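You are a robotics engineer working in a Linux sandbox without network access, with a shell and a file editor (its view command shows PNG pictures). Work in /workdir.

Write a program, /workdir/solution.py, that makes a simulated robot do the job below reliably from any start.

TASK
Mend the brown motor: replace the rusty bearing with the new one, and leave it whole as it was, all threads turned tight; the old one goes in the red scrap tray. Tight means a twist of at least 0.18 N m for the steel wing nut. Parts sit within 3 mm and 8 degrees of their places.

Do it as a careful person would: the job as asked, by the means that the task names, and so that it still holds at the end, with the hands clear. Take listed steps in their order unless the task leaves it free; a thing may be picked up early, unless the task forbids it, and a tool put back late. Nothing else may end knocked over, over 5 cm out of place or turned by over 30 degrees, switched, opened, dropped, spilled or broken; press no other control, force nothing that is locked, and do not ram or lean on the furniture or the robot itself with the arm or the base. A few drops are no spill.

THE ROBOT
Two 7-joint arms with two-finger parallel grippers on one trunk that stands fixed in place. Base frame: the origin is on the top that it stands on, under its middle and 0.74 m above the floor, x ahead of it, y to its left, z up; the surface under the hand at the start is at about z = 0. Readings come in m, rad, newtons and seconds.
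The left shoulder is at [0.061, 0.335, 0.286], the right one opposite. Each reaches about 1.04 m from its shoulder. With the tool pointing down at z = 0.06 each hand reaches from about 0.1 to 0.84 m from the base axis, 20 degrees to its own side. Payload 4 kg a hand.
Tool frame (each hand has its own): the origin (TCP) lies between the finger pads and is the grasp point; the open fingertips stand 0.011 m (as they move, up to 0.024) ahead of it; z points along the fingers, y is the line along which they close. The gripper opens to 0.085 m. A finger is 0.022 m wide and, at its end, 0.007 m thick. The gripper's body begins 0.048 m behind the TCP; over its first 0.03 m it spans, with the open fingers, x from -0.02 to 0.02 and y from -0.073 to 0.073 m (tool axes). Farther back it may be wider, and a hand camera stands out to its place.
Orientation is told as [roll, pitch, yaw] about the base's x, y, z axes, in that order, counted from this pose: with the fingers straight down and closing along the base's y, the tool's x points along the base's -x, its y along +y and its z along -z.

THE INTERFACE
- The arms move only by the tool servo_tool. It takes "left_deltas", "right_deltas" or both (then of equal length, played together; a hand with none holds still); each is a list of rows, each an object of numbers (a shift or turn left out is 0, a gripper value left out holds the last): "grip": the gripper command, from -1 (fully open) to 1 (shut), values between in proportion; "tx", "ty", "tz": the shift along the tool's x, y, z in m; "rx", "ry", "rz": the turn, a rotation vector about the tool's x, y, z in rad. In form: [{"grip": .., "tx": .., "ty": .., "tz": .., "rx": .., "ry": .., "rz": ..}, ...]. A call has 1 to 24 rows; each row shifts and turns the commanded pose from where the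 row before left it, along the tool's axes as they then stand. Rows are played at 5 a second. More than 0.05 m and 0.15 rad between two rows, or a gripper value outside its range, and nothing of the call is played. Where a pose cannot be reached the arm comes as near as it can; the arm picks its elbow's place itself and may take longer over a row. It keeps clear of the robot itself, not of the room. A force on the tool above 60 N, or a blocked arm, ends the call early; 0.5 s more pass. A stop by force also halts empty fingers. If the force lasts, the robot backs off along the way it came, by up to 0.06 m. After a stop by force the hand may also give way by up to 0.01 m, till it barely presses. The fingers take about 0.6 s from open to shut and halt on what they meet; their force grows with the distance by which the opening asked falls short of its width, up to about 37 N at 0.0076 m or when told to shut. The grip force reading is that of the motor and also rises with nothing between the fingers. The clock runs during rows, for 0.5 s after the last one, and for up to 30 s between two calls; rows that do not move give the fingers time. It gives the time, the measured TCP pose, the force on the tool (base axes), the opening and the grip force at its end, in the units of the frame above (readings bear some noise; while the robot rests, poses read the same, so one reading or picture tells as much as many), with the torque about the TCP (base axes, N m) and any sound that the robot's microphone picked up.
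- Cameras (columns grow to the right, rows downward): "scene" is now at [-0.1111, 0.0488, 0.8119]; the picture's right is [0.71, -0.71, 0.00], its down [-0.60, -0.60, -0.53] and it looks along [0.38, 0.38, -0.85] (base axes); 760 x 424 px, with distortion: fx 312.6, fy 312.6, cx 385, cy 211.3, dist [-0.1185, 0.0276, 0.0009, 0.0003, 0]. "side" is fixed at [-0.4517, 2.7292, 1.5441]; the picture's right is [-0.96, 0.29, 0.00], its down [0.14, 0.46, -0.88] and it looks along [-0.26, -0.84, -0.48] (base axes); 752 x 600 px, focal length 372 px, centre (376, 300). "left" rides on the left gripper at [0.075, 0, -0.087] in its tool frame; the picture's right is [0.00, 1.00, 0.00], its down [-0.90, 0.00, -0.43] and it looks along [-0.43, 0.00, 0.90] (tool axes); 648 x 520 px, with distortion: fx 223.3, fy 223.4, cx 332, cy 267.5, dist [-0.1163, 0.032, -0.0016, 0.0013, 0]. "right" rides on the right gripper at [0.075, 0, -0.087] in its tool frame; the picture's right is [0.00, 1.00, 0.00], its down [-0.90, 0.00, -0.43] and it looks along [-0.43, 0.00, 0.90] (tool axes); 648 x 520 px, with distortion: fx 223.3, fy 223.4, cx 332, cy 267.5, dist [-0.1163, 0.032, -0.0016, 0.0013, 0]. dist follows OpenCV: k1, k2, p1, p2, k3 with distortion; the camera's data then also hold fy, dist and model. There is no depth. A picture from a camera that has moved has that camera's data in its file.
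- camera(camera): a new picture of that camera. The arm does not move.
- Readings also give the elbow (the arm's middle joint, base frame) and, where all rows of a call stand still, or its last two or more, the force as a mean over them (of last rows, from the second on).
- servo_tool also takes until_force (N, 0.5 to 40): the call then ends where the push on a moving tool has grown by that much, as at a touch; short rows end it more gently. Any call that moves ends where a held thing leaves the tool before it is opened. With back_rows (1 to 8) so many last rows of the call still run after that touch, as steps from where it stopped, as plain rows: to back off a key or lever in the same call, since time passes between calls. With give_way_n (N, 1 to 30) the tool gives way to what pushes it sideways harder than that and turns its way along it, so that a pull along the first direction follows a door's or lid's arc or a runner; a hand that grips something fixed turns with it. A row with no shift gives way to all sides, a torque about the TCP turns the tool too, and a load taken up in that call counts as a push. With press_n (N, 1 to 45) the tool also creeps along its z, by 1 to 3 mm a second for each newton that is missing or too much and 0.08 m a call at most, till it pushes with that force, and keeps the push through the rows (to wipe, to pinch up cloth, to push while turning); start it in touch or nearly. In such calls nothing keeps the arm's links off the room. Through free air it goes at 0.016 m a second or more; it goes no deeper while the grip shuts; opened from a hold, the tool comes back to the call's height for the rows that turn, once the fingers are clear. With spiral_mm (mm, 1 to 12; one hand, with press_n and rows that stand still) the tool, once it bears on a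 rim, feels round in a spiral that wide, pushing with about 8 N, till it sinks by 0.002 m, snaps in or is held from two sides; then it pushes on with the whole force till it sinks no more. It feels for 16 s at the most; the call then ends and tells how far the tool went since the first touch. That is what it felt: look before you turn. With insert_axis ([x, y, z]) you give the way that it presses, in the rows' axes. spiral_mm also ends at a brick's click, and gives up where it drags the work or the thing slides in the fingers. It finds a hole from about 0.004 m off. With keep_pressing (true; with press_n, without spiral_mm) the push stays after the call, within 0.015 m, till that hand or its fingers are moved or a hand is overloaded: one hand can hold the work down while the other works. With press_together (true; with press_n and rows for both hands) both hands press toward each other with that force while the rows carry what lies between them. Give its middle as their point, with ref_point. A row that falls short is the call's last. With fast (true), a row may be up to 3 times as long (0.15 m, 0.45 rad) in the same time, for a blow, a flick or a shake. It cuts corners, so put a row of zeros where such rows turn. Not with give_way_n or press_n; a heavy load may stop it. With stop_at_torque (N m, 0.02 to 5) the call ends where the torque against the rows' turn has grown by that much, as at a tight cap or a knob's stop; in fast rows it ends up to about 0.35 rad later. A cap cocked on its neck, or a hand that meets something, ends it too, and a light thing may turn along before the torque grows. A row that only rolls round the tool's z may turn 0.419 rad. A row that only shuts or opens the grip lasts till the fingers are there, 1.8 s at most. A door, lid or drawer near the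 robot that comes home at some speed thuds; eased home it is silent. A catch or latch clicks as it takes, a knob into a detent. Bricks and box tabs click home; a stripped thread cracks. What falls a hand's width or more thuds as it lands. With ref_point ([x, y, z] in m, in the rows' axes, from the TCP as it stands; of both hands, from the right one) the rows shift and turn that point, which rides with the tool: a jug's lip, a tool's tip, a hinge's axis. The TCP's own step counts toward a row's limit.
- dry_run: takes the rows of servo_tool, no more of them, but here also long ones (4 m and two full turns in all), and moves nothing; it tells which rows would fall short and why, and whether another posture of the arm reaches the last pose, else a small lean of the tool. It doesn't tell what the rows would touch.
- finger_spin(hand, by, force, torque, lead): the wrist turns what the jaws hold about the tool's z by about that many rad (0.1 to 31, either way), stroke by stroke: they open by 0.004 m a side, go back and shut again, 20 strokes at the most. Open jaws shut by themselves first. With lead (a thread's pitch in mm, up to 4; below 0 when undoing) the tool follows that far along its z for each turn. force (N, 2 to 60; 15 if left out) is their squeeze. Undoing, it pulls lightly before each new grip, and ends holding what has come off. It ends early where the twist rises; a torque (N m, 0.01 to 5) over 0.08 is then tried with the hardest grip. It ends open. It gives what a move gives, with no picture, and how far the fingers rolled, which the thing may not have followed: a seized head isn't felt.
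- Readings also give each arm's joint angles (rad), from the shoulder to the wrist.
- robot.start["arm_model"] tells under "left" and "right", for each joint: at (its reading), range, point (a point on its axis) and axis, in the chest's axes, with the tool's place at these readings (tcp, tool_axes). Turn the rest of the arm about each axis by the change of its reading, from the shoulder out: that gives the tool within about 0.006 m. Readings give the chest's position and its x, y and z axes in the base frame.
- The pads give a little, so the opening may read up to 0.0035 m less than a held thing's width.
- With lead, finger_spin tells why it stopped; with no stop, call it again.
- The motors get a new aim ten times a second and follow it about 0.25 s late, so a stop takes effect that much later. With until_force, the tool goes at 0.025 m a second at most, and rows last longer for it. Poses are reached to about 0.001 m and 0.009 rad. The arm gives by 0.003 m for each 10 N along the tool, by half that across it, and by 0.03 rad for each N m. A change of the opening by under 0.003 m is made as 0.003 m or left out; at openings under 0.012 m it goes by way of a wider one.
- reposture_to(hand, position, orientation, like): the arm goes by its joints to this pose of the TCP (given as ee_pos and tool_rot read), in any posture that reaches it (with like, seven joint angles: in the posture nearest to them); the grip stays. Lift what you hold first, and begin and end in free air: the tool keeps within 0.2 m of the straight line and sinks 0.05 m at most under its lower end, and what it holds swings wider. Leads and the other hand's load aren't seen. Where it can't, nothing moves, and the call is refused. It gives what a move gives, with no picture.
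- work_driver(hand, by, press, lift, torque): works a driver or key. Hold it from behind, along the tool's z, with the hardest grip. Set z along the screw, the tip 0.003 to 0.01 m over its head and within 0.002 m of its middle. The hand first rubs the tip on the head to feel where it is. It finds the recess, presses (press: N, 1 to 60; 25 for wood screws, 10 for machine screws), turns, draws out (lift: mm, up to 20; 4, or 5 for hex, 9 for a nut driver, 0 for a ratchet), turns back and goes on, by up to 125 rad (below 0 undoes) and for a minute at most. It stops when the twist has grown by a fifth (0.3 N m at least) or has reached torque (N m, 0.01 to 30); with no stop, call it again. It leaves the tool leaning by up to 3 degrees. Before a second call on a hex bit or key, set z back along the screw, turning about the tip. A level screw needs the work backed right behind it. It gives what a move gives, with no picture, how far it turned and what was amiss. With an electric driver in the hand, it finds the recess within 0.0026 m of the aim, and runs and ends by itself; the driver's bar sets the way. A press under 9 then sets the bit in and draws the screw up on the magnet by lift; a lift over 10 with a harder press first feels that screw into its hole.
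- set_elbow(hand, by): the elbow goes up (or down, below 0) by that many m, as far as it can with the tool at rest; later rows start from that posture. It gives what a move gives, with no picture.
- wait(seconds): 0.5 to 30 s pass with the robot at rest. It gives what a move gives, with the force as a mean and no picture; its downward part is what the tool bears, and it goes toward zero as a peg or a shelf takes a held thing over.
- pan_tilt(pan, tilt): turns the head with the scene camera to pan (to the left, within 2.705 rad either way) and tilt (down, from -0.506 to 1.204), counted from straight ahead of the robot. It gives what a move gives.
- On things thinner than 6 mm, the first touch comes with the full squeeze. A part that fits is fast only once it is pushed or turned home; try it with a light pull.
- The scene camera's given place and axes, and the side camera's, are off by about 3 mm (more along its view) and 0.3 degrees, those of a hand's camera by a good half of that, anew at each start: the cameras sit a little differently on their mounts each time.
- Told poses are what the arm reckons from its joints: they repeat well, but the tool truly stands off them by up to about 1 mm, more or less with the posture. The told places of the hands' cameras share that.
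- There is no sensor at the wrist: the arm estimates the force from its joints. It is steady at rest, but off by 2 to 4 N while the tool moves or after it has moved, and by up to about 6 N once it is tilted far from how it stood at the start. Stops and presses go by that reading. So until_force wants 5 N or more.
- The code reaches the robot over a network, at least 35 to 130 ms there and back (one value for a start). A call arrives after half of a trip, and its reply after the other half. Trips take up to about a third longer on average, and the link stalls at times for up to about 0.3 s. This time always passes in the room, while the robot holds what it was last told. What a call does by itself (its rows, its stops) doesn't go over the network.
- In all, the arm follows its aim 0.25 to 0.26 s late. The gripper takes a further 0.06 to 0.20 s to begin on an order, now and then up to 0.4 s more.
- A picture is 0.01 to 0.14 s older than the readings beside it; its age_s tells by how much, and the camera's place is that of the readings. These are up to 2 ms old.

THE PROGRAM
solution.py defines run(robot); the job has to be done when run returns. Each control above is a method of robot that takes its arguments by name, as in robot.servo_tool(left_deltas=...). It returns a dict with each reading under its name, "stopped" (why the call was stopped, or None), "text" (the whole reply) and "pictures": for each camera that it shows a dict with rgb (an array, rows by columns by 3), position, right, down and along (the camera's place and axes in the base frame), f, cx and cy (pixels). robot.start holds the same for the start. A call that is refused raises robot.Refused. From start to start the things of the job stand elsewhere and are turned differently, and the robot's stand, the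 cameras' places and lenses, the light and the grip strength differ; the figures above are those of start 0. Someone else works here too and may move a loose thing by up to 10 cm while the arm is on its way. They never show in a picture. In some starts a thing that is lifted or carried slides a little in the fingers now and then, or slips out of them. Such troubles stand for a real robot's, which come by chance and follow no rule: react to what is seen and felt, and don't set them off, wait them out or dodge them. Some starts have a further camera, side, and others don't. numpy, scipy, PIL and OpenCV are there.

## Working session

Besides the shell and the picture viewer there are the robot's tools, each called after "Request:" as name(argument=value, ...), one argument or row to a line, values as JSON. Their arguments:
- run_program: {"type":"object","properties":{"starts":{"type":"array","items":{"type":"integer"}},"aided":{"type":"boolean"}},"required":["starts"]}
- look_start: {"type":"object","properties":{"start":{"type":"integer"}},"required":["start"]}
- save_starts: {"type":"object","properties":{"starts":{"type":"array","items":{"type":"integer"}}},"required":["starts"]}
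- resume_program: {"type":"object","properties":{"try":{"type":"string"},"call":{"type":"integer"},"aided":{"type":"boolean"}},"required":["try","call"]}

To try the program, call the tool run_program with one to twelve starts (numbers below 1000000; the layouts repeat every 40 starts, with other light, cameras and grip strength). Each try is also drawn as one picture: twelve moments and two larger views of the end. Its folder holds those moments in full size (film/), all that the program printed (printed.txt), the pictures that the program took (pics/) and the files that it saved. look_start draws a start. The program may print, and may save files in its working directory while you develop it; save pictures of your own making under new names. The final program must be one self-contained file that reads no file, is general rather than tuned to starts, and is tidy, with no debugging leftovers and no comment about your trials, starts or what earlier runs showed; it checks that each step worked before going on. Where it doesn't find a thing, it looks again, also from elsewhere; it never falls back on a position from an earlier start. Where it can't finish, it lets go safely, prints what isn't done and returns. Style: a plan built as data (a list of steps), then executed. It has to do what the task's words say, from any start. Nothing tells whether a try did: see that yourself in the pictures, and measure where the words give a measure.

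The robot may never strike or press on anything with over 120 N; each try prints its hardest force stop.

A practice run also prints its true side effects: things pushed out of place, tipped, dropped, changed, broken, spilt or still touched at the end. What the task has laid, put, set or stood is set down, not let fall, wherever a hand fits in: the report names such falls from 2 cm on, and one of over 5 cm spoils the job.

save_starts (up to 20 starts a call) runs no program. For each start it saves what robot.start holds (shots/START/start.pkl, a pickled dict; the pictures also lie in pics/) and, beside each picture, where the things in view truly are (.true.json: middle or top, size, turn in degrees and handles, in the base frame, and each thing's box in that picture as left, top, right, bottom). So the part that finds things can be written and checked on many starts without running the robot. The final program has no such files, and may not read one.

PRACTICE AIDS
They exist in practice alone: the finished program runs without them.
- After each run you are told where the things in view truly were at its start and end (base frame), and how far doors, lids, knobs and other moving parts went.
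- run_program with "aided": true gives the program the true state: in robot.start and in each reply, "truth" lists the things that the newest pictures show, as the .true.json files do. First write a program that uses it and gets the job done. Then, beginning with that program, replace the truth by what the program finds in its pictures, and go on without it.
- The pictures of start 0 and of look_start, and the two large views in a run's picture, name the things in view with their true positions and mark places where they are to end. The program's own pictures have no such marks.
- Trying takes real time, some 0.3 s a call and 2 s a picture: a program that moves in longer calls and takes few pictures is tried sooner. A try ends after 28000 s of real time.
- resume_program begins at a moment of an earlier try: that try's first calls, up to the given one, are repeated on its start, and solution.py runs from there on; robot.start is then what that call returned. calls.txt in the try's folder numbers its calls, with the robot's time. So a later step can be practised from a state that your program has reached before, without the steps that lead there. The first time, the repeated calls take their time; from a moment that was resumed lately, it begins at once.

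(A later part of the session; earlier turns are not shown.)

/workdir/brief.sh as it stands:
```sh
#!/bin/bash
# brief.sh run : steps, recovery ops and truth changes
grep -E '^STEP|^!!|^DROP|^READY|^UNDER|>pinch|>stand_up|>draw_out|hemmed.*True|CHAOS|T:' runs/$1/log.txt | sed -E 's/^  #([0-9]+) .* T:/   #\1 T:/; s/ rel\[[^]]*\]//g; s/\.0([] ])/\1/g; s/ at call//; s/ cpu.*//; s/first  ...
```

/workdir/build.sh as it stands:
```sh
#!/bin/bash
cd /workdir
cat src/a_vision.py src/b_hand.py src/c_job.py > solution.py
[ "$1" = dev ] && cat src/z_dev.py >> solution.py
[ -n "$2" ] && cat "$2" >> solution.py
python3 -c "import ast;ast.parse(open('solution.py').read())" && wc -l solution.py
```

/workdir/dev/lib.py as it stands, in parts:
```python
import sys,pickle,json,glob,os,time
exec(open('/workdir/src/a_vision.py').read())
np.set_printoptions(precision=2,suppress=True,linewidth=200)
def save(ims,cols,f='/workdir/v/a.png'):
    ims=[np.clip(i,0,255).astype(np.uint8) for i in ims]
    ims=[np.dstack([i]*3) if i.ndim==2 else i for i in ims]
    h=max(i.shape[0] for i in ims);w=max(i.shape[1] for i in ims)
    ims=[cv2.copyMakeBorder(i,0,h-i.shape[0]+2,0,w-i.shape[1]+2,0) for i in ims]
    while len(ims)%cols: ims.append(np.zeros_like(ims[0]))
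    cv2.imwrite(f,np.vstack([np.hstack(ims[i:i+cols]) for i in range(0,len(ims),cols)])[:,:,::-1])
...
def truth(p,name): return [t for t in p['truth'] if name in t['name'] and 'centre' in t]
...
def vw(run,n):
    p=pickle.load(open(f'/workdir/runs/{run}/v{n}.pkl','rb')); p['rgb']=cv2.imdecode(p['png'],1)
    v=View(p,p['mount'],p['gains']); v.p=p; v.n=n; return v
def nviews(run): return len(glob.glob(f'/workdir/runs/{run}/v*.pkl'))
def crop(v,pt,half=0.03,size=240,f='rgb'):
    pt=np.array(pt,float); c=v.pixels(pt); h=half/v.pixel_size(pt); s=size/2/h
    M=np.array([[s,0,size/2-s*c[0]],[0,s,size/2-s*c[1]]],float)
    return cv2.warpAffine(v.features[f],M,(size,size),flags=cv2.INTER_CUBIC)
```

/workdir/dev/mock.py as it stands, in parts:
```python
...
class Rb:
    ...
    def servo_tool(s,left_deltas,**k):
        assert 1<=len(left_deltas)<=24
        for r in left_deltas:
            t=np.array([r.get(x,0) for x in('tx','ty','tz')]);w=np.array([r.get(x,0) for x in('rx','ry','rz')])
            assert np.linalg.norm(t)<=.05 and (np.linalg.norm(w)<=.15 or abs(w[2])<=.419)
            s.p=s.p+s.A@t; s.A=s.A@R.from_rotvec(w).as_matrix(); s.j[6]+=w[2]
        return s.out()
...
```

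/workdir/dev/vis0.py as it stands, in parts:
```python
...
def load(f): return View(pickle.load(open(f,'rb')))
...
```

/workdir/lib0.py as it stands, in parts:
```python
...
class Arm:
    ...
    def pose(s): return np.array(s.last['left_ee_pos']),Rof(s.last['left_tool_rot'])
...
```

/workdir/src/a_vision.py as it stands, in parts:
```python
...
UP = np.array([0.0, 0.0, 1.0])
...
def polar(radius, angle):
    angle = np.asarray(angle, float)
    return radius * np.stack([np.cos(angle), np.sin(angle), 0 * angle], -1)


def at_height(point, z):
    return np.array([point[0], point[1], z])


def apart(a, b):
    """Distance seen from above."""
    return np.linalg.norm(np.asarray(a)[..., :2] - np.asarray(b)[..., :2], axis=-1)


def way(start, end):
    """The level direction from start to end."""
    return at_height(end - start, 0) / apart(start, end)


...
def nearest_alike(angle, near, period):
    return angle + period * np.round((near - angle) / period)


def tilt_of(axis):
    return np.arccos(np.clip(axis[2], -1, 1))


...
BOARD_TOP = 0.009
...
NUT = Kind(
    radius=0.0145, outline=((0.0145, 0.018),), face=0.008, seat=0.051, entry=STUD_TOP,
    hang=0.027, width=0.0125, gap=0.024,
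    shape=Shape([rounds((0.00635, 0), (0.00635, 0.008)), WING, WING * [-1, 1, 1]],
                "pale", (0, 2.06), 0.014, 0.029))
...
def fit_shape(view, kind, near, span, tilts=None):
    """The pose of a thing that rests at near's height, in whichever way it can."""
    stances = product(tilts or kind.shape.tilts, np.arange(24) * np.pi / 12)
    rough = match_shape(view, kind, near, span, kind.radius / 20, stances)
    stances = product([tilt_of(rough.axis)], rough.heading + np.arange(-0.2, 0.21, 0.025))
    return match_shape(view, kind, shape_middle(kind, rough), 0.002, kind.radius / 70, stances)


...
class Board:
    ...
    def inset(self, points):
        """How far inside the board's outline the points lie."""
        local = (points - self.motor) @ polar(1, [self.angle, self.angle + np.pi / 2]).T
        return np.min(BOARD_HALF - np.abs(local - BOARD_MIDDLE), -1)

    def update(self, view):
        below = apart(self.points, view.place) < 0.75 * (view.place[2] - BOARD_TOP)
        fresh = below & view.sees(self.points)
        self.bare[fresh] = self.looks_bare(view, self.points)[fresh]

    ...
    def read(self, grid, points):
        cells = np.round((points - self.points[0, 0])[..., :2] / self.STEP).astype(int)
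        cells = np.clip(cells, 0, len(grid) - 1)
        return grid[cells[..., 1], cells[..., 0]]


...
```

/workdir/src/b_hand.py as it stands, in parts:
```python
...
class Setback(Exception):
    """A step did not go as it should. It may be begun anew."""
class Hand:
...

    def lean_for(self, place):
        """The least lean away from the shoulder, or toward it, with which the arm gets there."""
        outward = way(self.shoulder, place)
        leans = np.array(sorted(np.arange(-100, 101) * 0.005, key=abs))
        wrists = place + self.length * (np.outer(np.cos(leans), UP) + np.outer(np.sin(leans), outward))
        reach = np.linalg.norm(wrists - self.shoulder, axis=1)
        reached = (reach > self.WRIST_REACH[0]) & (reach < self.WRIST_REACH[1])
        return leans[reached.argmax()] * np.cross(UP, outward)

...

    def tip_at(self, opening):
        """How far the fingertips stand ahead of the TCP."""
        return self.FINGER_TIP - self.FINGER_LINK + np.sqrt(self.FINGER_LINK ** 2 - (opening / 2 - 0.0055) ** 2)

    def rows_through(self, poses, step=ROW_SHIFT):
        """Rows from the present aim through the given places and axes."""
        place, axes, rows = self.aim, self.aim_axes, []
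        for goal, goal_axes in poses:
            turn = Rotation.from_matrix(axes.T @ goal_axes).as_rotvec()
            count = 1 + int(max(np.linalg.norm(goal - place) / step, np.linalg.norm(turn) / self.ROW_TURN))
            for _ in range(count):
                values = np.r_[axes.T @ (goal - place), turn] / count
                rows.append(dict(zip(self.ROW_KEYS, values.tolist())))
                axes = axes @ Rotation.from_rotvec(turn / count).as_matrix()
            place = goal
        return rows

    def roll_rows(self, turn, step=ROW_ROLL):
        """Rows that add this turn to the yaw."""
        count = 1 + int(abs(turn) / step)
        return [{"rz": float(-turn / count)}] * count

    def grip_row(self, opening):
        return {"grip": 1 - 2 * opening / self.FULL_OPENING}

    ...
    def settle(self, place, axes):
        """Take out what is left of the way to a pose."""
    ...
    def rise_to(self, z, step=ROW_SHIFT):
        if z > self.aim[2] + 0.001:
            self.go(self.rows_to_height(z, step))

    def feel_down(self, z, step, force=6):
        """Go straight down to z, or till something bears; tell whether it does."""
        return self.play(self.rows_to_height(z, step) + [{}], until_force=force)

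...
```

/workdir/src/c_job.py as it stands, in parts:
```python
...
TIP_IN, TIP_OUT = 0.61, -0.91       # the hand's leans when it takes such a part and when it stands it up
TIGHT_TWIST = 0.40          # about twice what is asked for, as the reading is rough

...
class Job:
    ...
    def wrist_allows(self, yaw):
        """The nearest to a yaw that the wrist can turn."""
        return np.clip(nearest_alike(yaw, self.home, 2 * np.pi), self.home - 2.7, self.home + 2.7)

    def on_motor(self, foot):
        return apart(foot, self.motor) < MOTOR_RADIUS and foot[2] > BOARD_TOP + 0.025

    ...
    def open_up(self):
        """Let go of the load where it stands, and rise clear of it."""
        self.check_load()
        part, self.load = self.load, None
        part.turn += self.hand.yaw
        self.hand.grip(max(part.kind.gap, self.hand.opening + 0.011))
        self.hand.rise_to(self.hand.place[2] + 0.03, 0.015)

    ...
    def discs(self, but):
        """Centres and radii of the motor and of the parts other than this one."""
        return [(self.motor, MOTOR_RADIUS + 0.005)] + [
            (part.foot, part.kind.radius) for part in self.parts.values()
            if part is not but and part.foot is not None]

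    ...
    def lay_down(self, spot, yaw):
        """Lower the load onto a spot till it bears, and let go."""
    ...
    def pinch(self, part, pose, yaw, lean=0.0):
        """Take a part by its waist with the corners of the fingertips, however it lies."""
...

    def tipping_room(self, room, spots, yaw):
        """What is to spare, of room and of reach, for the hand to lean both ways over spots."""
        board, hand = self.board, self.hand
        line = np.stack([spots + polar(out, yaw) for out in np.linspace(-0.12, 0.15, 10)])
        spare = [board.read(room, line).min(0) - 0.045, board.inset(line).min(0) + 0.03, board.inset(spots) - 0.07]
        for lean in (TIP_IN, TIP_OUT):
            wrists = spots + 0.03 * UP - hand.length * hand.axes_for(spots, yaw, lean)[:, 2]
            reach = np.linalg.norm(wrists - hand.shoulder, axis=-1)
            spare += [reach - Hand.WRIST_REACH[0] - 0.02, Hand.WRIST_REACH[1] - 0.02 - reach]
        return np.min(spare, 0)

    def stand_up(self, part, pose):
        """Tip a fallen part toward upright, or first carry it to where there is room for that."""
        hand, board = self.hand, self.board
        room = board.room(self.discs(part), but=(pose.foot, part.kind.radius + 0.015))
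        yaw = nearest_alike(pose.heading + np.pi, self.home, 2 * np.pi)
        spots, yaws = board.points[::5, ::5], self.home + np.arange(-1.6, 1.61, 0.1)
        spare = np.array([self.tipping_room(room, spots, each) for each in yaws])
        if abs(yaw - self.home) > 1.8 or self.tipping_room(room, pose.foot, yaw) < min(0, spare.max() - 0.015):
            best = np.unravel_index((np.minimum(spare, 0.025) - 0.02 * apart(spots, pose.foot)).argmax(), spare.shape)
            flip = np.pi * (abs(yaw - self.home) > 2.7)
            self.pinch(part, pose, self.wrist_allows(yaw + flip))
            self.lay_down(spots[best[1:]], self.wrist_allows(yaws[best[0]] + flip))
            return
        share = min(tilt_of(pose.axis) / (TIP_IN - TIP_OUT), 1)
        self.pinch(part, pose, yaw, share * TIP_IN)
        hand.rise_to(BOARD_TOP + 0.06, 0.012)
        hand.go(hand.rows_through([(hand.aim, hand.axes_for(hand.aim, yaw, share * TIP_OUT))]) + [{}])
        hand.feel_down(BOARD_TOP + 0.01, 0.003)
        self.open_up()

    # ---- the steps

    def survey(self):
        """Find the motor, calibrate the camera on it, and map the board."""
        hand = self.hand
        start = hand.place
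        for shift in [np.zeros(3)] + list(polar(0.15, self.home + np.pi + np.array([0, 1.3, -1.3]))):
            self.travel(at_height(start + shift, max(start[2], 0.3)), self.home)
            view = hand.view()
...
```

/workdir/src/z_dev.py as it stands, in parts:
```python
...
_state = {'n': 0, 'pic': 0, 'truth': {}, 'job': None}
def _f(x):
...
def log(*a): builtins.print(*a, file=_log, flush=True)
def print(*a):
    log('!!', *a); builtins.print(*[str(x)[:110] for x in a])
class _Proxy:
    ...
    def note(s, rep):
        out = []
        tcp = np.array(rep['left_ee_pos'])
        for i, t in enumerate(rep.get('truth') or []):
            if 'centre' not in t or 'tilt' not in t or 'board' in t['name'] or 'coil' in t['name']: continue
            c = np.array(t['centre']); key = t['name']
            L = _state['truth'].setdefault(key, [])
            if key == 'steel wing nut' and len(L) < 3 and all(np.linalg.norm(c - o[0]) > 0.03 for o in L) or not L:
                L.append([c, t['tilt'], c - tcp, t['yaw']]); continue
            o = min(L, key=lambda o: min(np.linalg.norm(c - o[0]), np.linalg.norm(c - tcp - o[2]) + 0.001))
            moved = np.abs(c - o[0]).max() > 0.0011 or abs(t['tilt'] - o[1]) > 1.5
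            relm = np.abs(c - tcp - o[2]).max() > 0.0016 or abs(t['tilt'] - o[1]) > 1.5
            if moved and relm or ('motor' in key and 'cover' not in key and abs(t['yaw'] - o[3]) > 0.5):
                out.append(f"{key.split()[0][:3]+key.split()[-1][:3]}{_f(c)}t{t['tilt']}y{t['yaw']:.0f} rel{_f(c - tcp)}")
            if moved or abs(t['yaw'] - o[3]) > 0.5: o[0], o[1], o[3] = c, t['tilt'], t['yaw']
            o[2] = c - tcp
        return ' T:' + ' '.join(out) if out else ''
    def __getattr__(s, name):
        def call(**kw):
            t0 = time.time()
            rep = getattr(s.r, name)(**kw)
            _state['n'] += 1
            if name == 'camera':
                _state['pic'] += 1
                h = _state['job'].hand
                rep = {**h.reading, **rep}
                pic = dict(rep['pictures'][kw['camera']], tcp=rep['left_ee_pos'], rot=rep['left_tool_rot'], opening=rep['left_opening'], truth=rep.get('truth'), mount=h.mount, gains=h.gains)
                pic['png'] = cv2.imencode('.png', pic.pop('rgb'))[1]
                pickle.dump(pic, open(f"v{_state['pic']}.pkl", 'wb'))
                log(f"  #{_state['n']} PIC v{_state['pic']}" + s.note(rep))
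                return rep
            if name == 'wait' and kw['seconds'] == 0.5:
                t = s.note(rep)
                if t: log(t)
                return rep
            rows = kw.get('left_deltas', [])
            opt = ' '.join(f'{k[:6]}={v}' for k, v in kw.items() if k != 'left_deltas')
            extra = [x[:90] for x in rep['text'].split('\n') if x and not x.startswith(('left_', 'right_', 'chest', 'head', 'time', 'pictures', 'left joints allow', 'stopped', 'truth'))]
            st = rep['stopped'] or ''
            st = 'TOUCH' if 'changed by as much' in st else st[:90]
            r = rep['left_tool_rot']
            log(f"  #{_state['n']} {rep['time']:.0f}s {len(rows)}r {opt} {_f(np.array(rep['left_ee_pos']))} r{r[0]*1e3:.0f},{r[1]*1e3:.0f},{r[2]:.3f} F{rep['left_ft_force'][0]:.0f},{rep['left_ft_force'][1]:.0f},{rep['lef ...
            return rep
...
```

```bash
cd /workdir && cat > dev/t6.py <<'EOF'
exec(open('/workdir/dev/lib.py').read())
ims=[]
for run in ['017_start%d'%k for k in (0,1,5,6,11,15)]:
    for n in range(10,nviews(run)+1):
        v=vw(run,n)
        for t in truth(v.p,'wing nut'):
            c=np.array(t['centre'])
            if t['tilt']<50 or apart(c,v.place)>0.008: continue
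            out=[]
            for tl in (np.pi/2,2.06):
                p=fit_shape(v,NUT,at_height(c,0.009),0.006,[tl]); out.append((p.score,(p.foot+0.009*p.axis-c)@polar(1,p.heading)*1e3,(p.foot+0.014*p.axis-c)@polar(1,p.heading)*1e3))
            print(run[4:],n,t['tilt'],t['foot_top_z'],np.array(out).ravel())
            ims.append(crop(v,c,0.02,110))
save(ims,9)
EOF
python3 dev/t6.py
```

```text
start0 16 118 [0.005, 0.024] [0.64 0.46 5.46 0.74 0.48 4.89]
start0 17 118 [0.005, 0.024] [0.64 0.46 5.46 0.73 0.13 4.54]
start0 18 118 [0.005, 0.024] [0.61 0.59 5.59 0.71 0.11 4.52]
start0 23 118 [0.005, 0.024] [0.62 1.28 6.28 0.72 0.66 5.07]
start0 24 118 [0.005, 0.024] [0.63 0.4  5.4  0.73 0.37 4.78]
start0 25 118 [0.005, 0.024] [0.6  0.26 5.26 0.71 0.09 4.5 ]
start1 16 90 [0.004, 0.026] [ 0.64 -0.73  4.27  0.72 -0.59  3.83]
start1 17 90 [0.004, 0.026] [0.65 1.17 6.17 0.72 1.39 5.8 ]
start1 18 90 [0.004, 0.026] [0.64 1.15 6.15 0.72 1.23 5.64]
start1 23 118 [0.005, 0.024] [0.62 2.5  7.5  0.75 2.54 6.95]
start1 24 118 [0.005, 0.024] [0.61 2.64 7.64 0.69 2.2  6.61]
start1 25 118 [0.005, 0.024] [0.6  2.24 7.24 0.71 2.12 6.53]
start1 27 90 [0.004, 0.026] [0.59 1.17 6.17 0.63 1.23 5.64]
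start5 19 90 [0.004, 0.026] [0.73 0.64 5.64 0.72 0.63 5.04]
start5 20 90 [0.004, 0.026] [0.73 0.52 5.52 0.75 0.4  4.81]
start5 21 90 [0.004, 0.026] [0.74 0.54 5.54 0.75 0.4  4.81]
start6 18 90 [0.004, 0.026] [0.74 0.4  5.4  0.74 0.27 4.68]
start11 16 118 [0.005, 0.024] [0.53 1.86 6.86 0.62 1.   5.42]
start11 17 118 [0.005, 0.024] [0.64 0.51 5.51 0.73 0.43 4.84]
start11 18 118 [0.005, 0.024] [0.62 0.3  5.3  0.72 0.41 4.82]
start11 19 118 [0.005, 0.024] [0.63 0.51 5.51 0.71 0.33 4.74]
start11 20 90 [0.004, 0.026] [ 0.66 -0.5   4.5   0.69 -0.55  3.86]
start11 22 118 [0.005, 0.024] [0.62 1.53 6.53 0.71 1.46 5.88]
start11 23 118 [0.005, 0.024] [0.63 0.37 5.37 0.72 0.33 4.74]
start11 24 118 [0.005, 0.024] [ 0.63 -0.08  4.92  0.73 -0.1   4.31]
start11 26 90 [0.004, 0.026] [0.68 1.02 6.02 0.71 0.94 5.36]
start15 16 90 [0.004, 0.026] [ 0.69 -1.56  3.44  0.73 -1.51  2.9 ]
start15 18 118 [0.005, 0.024] [0.62 2.6  7.6  0.72 2.5  6.91]
start15 19 118 [0.005, 0.024] [ 0.61 -0.28  4.72  0.71 -0.99  3.43]
start15 20 118 [0.005, 0.024] [ 0.6  -0.22  4.78  0.71 -1.04  3.37]
start15 25 90 [0.004, 0.026] [0.62 2.13 7.13 0.64 2.22 6.63]
start15 26 90 [0.004, 0.026] [ 0.66 -1.44  3.56  0.7  -1.55  2.86]
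start15 27 90 [0.004, 0.026] [ 0.65 -1.75  3.25  0.7  -1.84  2.57]
```

```bash
cd /workdir && grep -n -B3 -A6 'dry_run' runs/010_start2/solution.py | head -40; grep -h -i -m3 'row\|reach' runs/010_start2/printed.txt runs/010_start2/log.txt runs/010_start11/log.txt | cut -c1-500 | head
```

```text
108-    mv('down',B+Z(0.034),step=0.02,until_force=8); a.grip(0,show=False); watch('grip'); a.pic('b_grip')
109-    mv('up',B+Z(0.1)); a.pic('b_held0');mv('up',B+Z(0.19)); mv('carry',C+Z(0.19)); a.pic('b_held1'); mv('carry',B+Z(0.19)); mv('lower',B+Z(0.06)); a.pic('b_held2')
110-    mv('set',B+Z(0.03),step=0.003,until_force=6); a.grip(0.055,show=False); watch('open'); mv('up',B+Z(0.2))
111:    print(robot.dry_run(left_deltas=[{'tz':0.05},{'tz':1.0}])['text'][:900])
112-    r=robot.reposture_to(hand='left',position=list(C+Z(0.25)),orientation=[0,0,Y0],like=a.last['left_joint angles']); a.last=r; a.show('reposture')
set 24.6 [0.3634, 0.2665, 0.0352] 0.0519 [] stopped in row 7 (left hand): the force on the tool changed by as much as was asked; the commanded p []
set 56.4 [0.3226, 0.5185, 0.0342] 0.0351 [] stopped in row 11 (left hand): the force on the tool changed by as much as was asked; the commanded  []
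left hand would fall short: row 2 (row 2: joint 2 at its end (1 is at the shoulder); short by 0.265 m and 0.0 rad; no clear posture reaches the last pose from here)
set 25.0 [0.4, 0.3004, 0.0349] 0.0525 [] stopped in row 7 (left hand): the force on the tool changed by as much as was asked; the commanded p []
down 45.2 [0.3664, 0.5225, 0.0447] 0.0551 [] stopped in row 5 (left hand): the force on the tool changed by as much as was asked; the commanded p []
set 55.6 [0.3665, 0.5223, 0.0438] 0.0 [] stopped in row 7 (left hand): the force on the tool changed by as much as was asked; the commanded p []
```

```bash
cd /workdir && cat > dev/ed.py <<'EOF'
class F:
    def __init__(s,n): s.p='/workdir/src/'+n+'.py'; s.s=open(s.p).read()
    def sub(s,a,b):
        assert s.s.count(a)==1,(s.s.count(a),a); s.s=s.s.replace(a,b); s.w()
    def between(s,a,b,new):
        assert s.s.count(a)==1,(s.s.count(a),a)
        i=s.s.index(a); j=s.s.index(b,i+1); s.s=s.s[:i]+new+s.s[j:]; s.w()
    def w(s): open(s.p,'w').write(s.s)
V,H,J,D=F('a_vision'),F('b_hand'),F('c_job'),F('z_dev')
EOF
python3 - <<'EOF'
exec(open('/workdir/dev/ed.py').read())
H.between('    def lean_for','    def tip_at','''    def back_for(self, yaw, lean):
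        """From the TCP to the wrist, with the tool leaning toward its camera by lean."""
        return self.length * (np.cos(lean) * UP - polar(np.sin(lean), yaw))

    def spare_reach(self, wrists):
        reach = np.linalg.norm(wrists - self.shoulder, axis=-1)
        return np.minimum(reach - self.WRIST_REACH[0], self.WRIST_REACH[1] - reach)

    def axes_for(self, place, yaw, lean=0.0):
        """The tool's axes, swung to or from the shoulder by the least with which the arm gets there."""
        angles = sorted(np.arange(-100, 101) * 0.005, key=abs)
        swings = Rotation.from_rotvec(np.outer(angles, np.cross(UP, way(self.shoulder, place))))
        reached = self.spare_reach(place + swings.apply(self.back_for(yaw, lean))) > 0
        return (swings[reached.argmax()] * Rotation.from_euler("yz", [-lean, yaw])).as_matrix() @ self.DOWN

''')
H.sub('def rows_through(self, poses, step=ROW_SHIFT):','def rows_through(self, poses, step=ROW_SHIFT, turn_step=ROW_TURN):')
H.sub('np.linalg.norm(turn) / self.ROW_TURN))','np.linalg.norm(turn) / turn_step))')
H.sub('''    def roll_rows(''','''    def reaches(self, poses):
        """Whether the arm can go through the poses without meeting its limits or the robot."""
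        rows = self.rows_through(poses, np.inf, np.inf)
        return "would fall short:" not in self.robot.dry_run(left_deltas=rows)["text"]

    def roll_rows(''')
J.between('    def tipping_room','    # ---- the steps','''    def tipping_room(self, room, spots, yaw):
        """What is to spare, of room and of reach, for the hand to lean both ways over spots."""
        board, hand = self.board, self.hand
        line = np.stack([spots + polar(out, yaw) for out in np.linspace(-0.12, 0.15, 10)])
        spare = [board.read(room, line).min(0) - 0.045, board.inset(line).min(0) + 0.03, board.inset(spots) - 0.07]
        spare += [hand.spare_reach(spots + 0.03 * UP + hand.back_for(yaw, lean)) for lean in (TIP_IN, TIP_OUT)]
        return np.minimum(np.min(spare, 0), 0.02)

    def tipping_place(self, part, foot, own_yaw):
        """A spot and a yaw for tipping a part: its own, if those will do."""
        hand, spots = self.hand, self.board.points[::5, ::5].reshape(-1, 3)
        room = self.board.room(self.discs(part), but=(foot, part.kind.radius + 0.015))
        choices = [(self.tipping_room(room, foot, own_yaw) + 0.02, foot, own_yaw)] * (abs(own_yaw - self.home) < 1.8)
        for yaw in self.home + np.arange(-1.6, 1.61, 0.2):
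            merit = self.tipping_room(room, spots, yaw) - 0.02 * apart(spots, foot)
            choices.append((merit.max(), spots[merit.argmax()], yaw))
        for merit, spot, yaw in sorted(choices, key=lambda choice: -choice[0]):
            low = at_height(spot, BOARD_TOP + 0.02)
            if merit > -0.03 and hand.reaches([(low, hand.axes_for(low, yaw, lean)) for lean in (0, TIP_IN, TIP_OUT)]):
                return spot, yaw
        raise Setback(f"there is no room to stand the {part.name} up")

    def stand_up(self, part, pose):
        """Tip a fallen part toward upright, or first carry it to where there is room for that."""
        hand, own_yaw = self.hand, nearest_alike(pose.heading + np.pi, self.home, 2 * np.pi)
        spot, yaw = self.tipping_place(part, pose.foot, own_yaw)
        if spot is not pose.foot:
            flip = np.pi * (abs(own_yaw - self.home) > WRIST_SWING)
            self.pinch(part, pose, self.wrist_allows(own_yaw + flip))
            return self.lay_down(spot, self.wrist_allows(yaw + flip))
        share = min(tilt_of(pose.axis) / (TIP_IN - TIP_OUT), 1)
        self.pinch(part, pose, yaw, share * TIP_IN)
        hand.rise_to(BOARD_TOP + 0.06, 0.012)
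        hand.settle(hand.aim, hand.axes_for(hand.aim, yaw, share * TIP_OUT))
        if not hand.feel_down(BOARD_TOP + 0.01, 0.003):
            raise Setback(f"the {part.name} does not come down on the board")
        self.open_up()

''')
J.sub('self.home - 2.7, self.home + 2.7)','self.home - WRIST_SWING, self.home + WRIST_SWING)')
J.sub('TIGHT_TWIST = ','WRIST_SWING = 2.7           # either way from the middle of its range\nTIGHT_TWIST = ')
D.sub("""            if name == 'camera':""","""            if name == 'dry_run':
                log(f"  #{_state['n']} DRY {rep['text'][:150]!r}"); return rep
            if name == 'camera':""")
D.sub("""            rep = getattr(s.r, name)(**kw)
""","""            rep = _state['chaos'](s.r, name, kw) if 'chaos' in _state else getattr(s.r, name)(**kw)
""")
D.sub("if 'centre' not in t or 'tilt' not in t or 'board' in t['name'] or 'coil' in t['name']: continue","if 'centre' not in t or 'tilt' not in t or 'board' in t['name'] or 'coil' in t['name'] or 'shirt' in t['name']: continue")
EOF
cat > dev/chaos.py <<'EOF'


# ---- dev: let carried parts fall at random moments, to exercise the recovery
_rng = np.random.default_rng(int.from_bytes(os.urandom(4), 'little'))
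_c = {'load': None, 'left': None, 'count': 0, 'done': set()}
_P = {'cover': 0.6, 'canopy': 0.5, 'rusty': 0.6, 'new': 0.6, 'nut': 0.25}
def _chaos(r, name, kw):
    job = _state['job']; load = job and job.load
    if load is not _c['load']:
        _c['load'], _c['left'] = load, None
        if load:
            key = (load.name, job.on_motor(load.foot))
            p = [v for k, v in _P.items() if k in load.name][0]
            if key not in _c['done'] and _c['count'] < 4 and _rng.random() < p:
                _c['left'] = int(_rng.integers(3, 22) if key[1] else _rng.integers(3, 34))
            _c['done'].add(key)
    rows = kw.get('left_deltas')
    if name != 'servo_tool' or _c['left'] is None or len(kw) > 1 or any('grip' in x for x in rows):
        return getattr(r, name)(**kw)
    if _c['left'] >= len(rows):
        _c['left'] -= len(rows); return r.servo_tool(**kw)
    k = _c['left']; _c['left'] = None; _c['count'] += 1
    new = [dict(x) for x in rows[:k + 3]]
    new[k].update(job.hand.grip_row(job.hand.opening + 0.006))
    r.servo_tool(left_deltas=new); _state['n'] += 1
    rep = dict(r.servo_tool(left_deltas=[job.hand.grip_row(load.kind.squeeze)]))
    rep['stopped'] = 'CHAOS: the held thing left the tool'
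    log('CHAOS', load.name, 'row', k, _f(np.array(rep['left_ee_pos'])))
    return rep
_state['chaos'] = _chaos
EOF
./build.sh dev dev/chaos.py && python3 dev/mock.py 2>&1 | tail -3
```

```text
1547 solution.py
```

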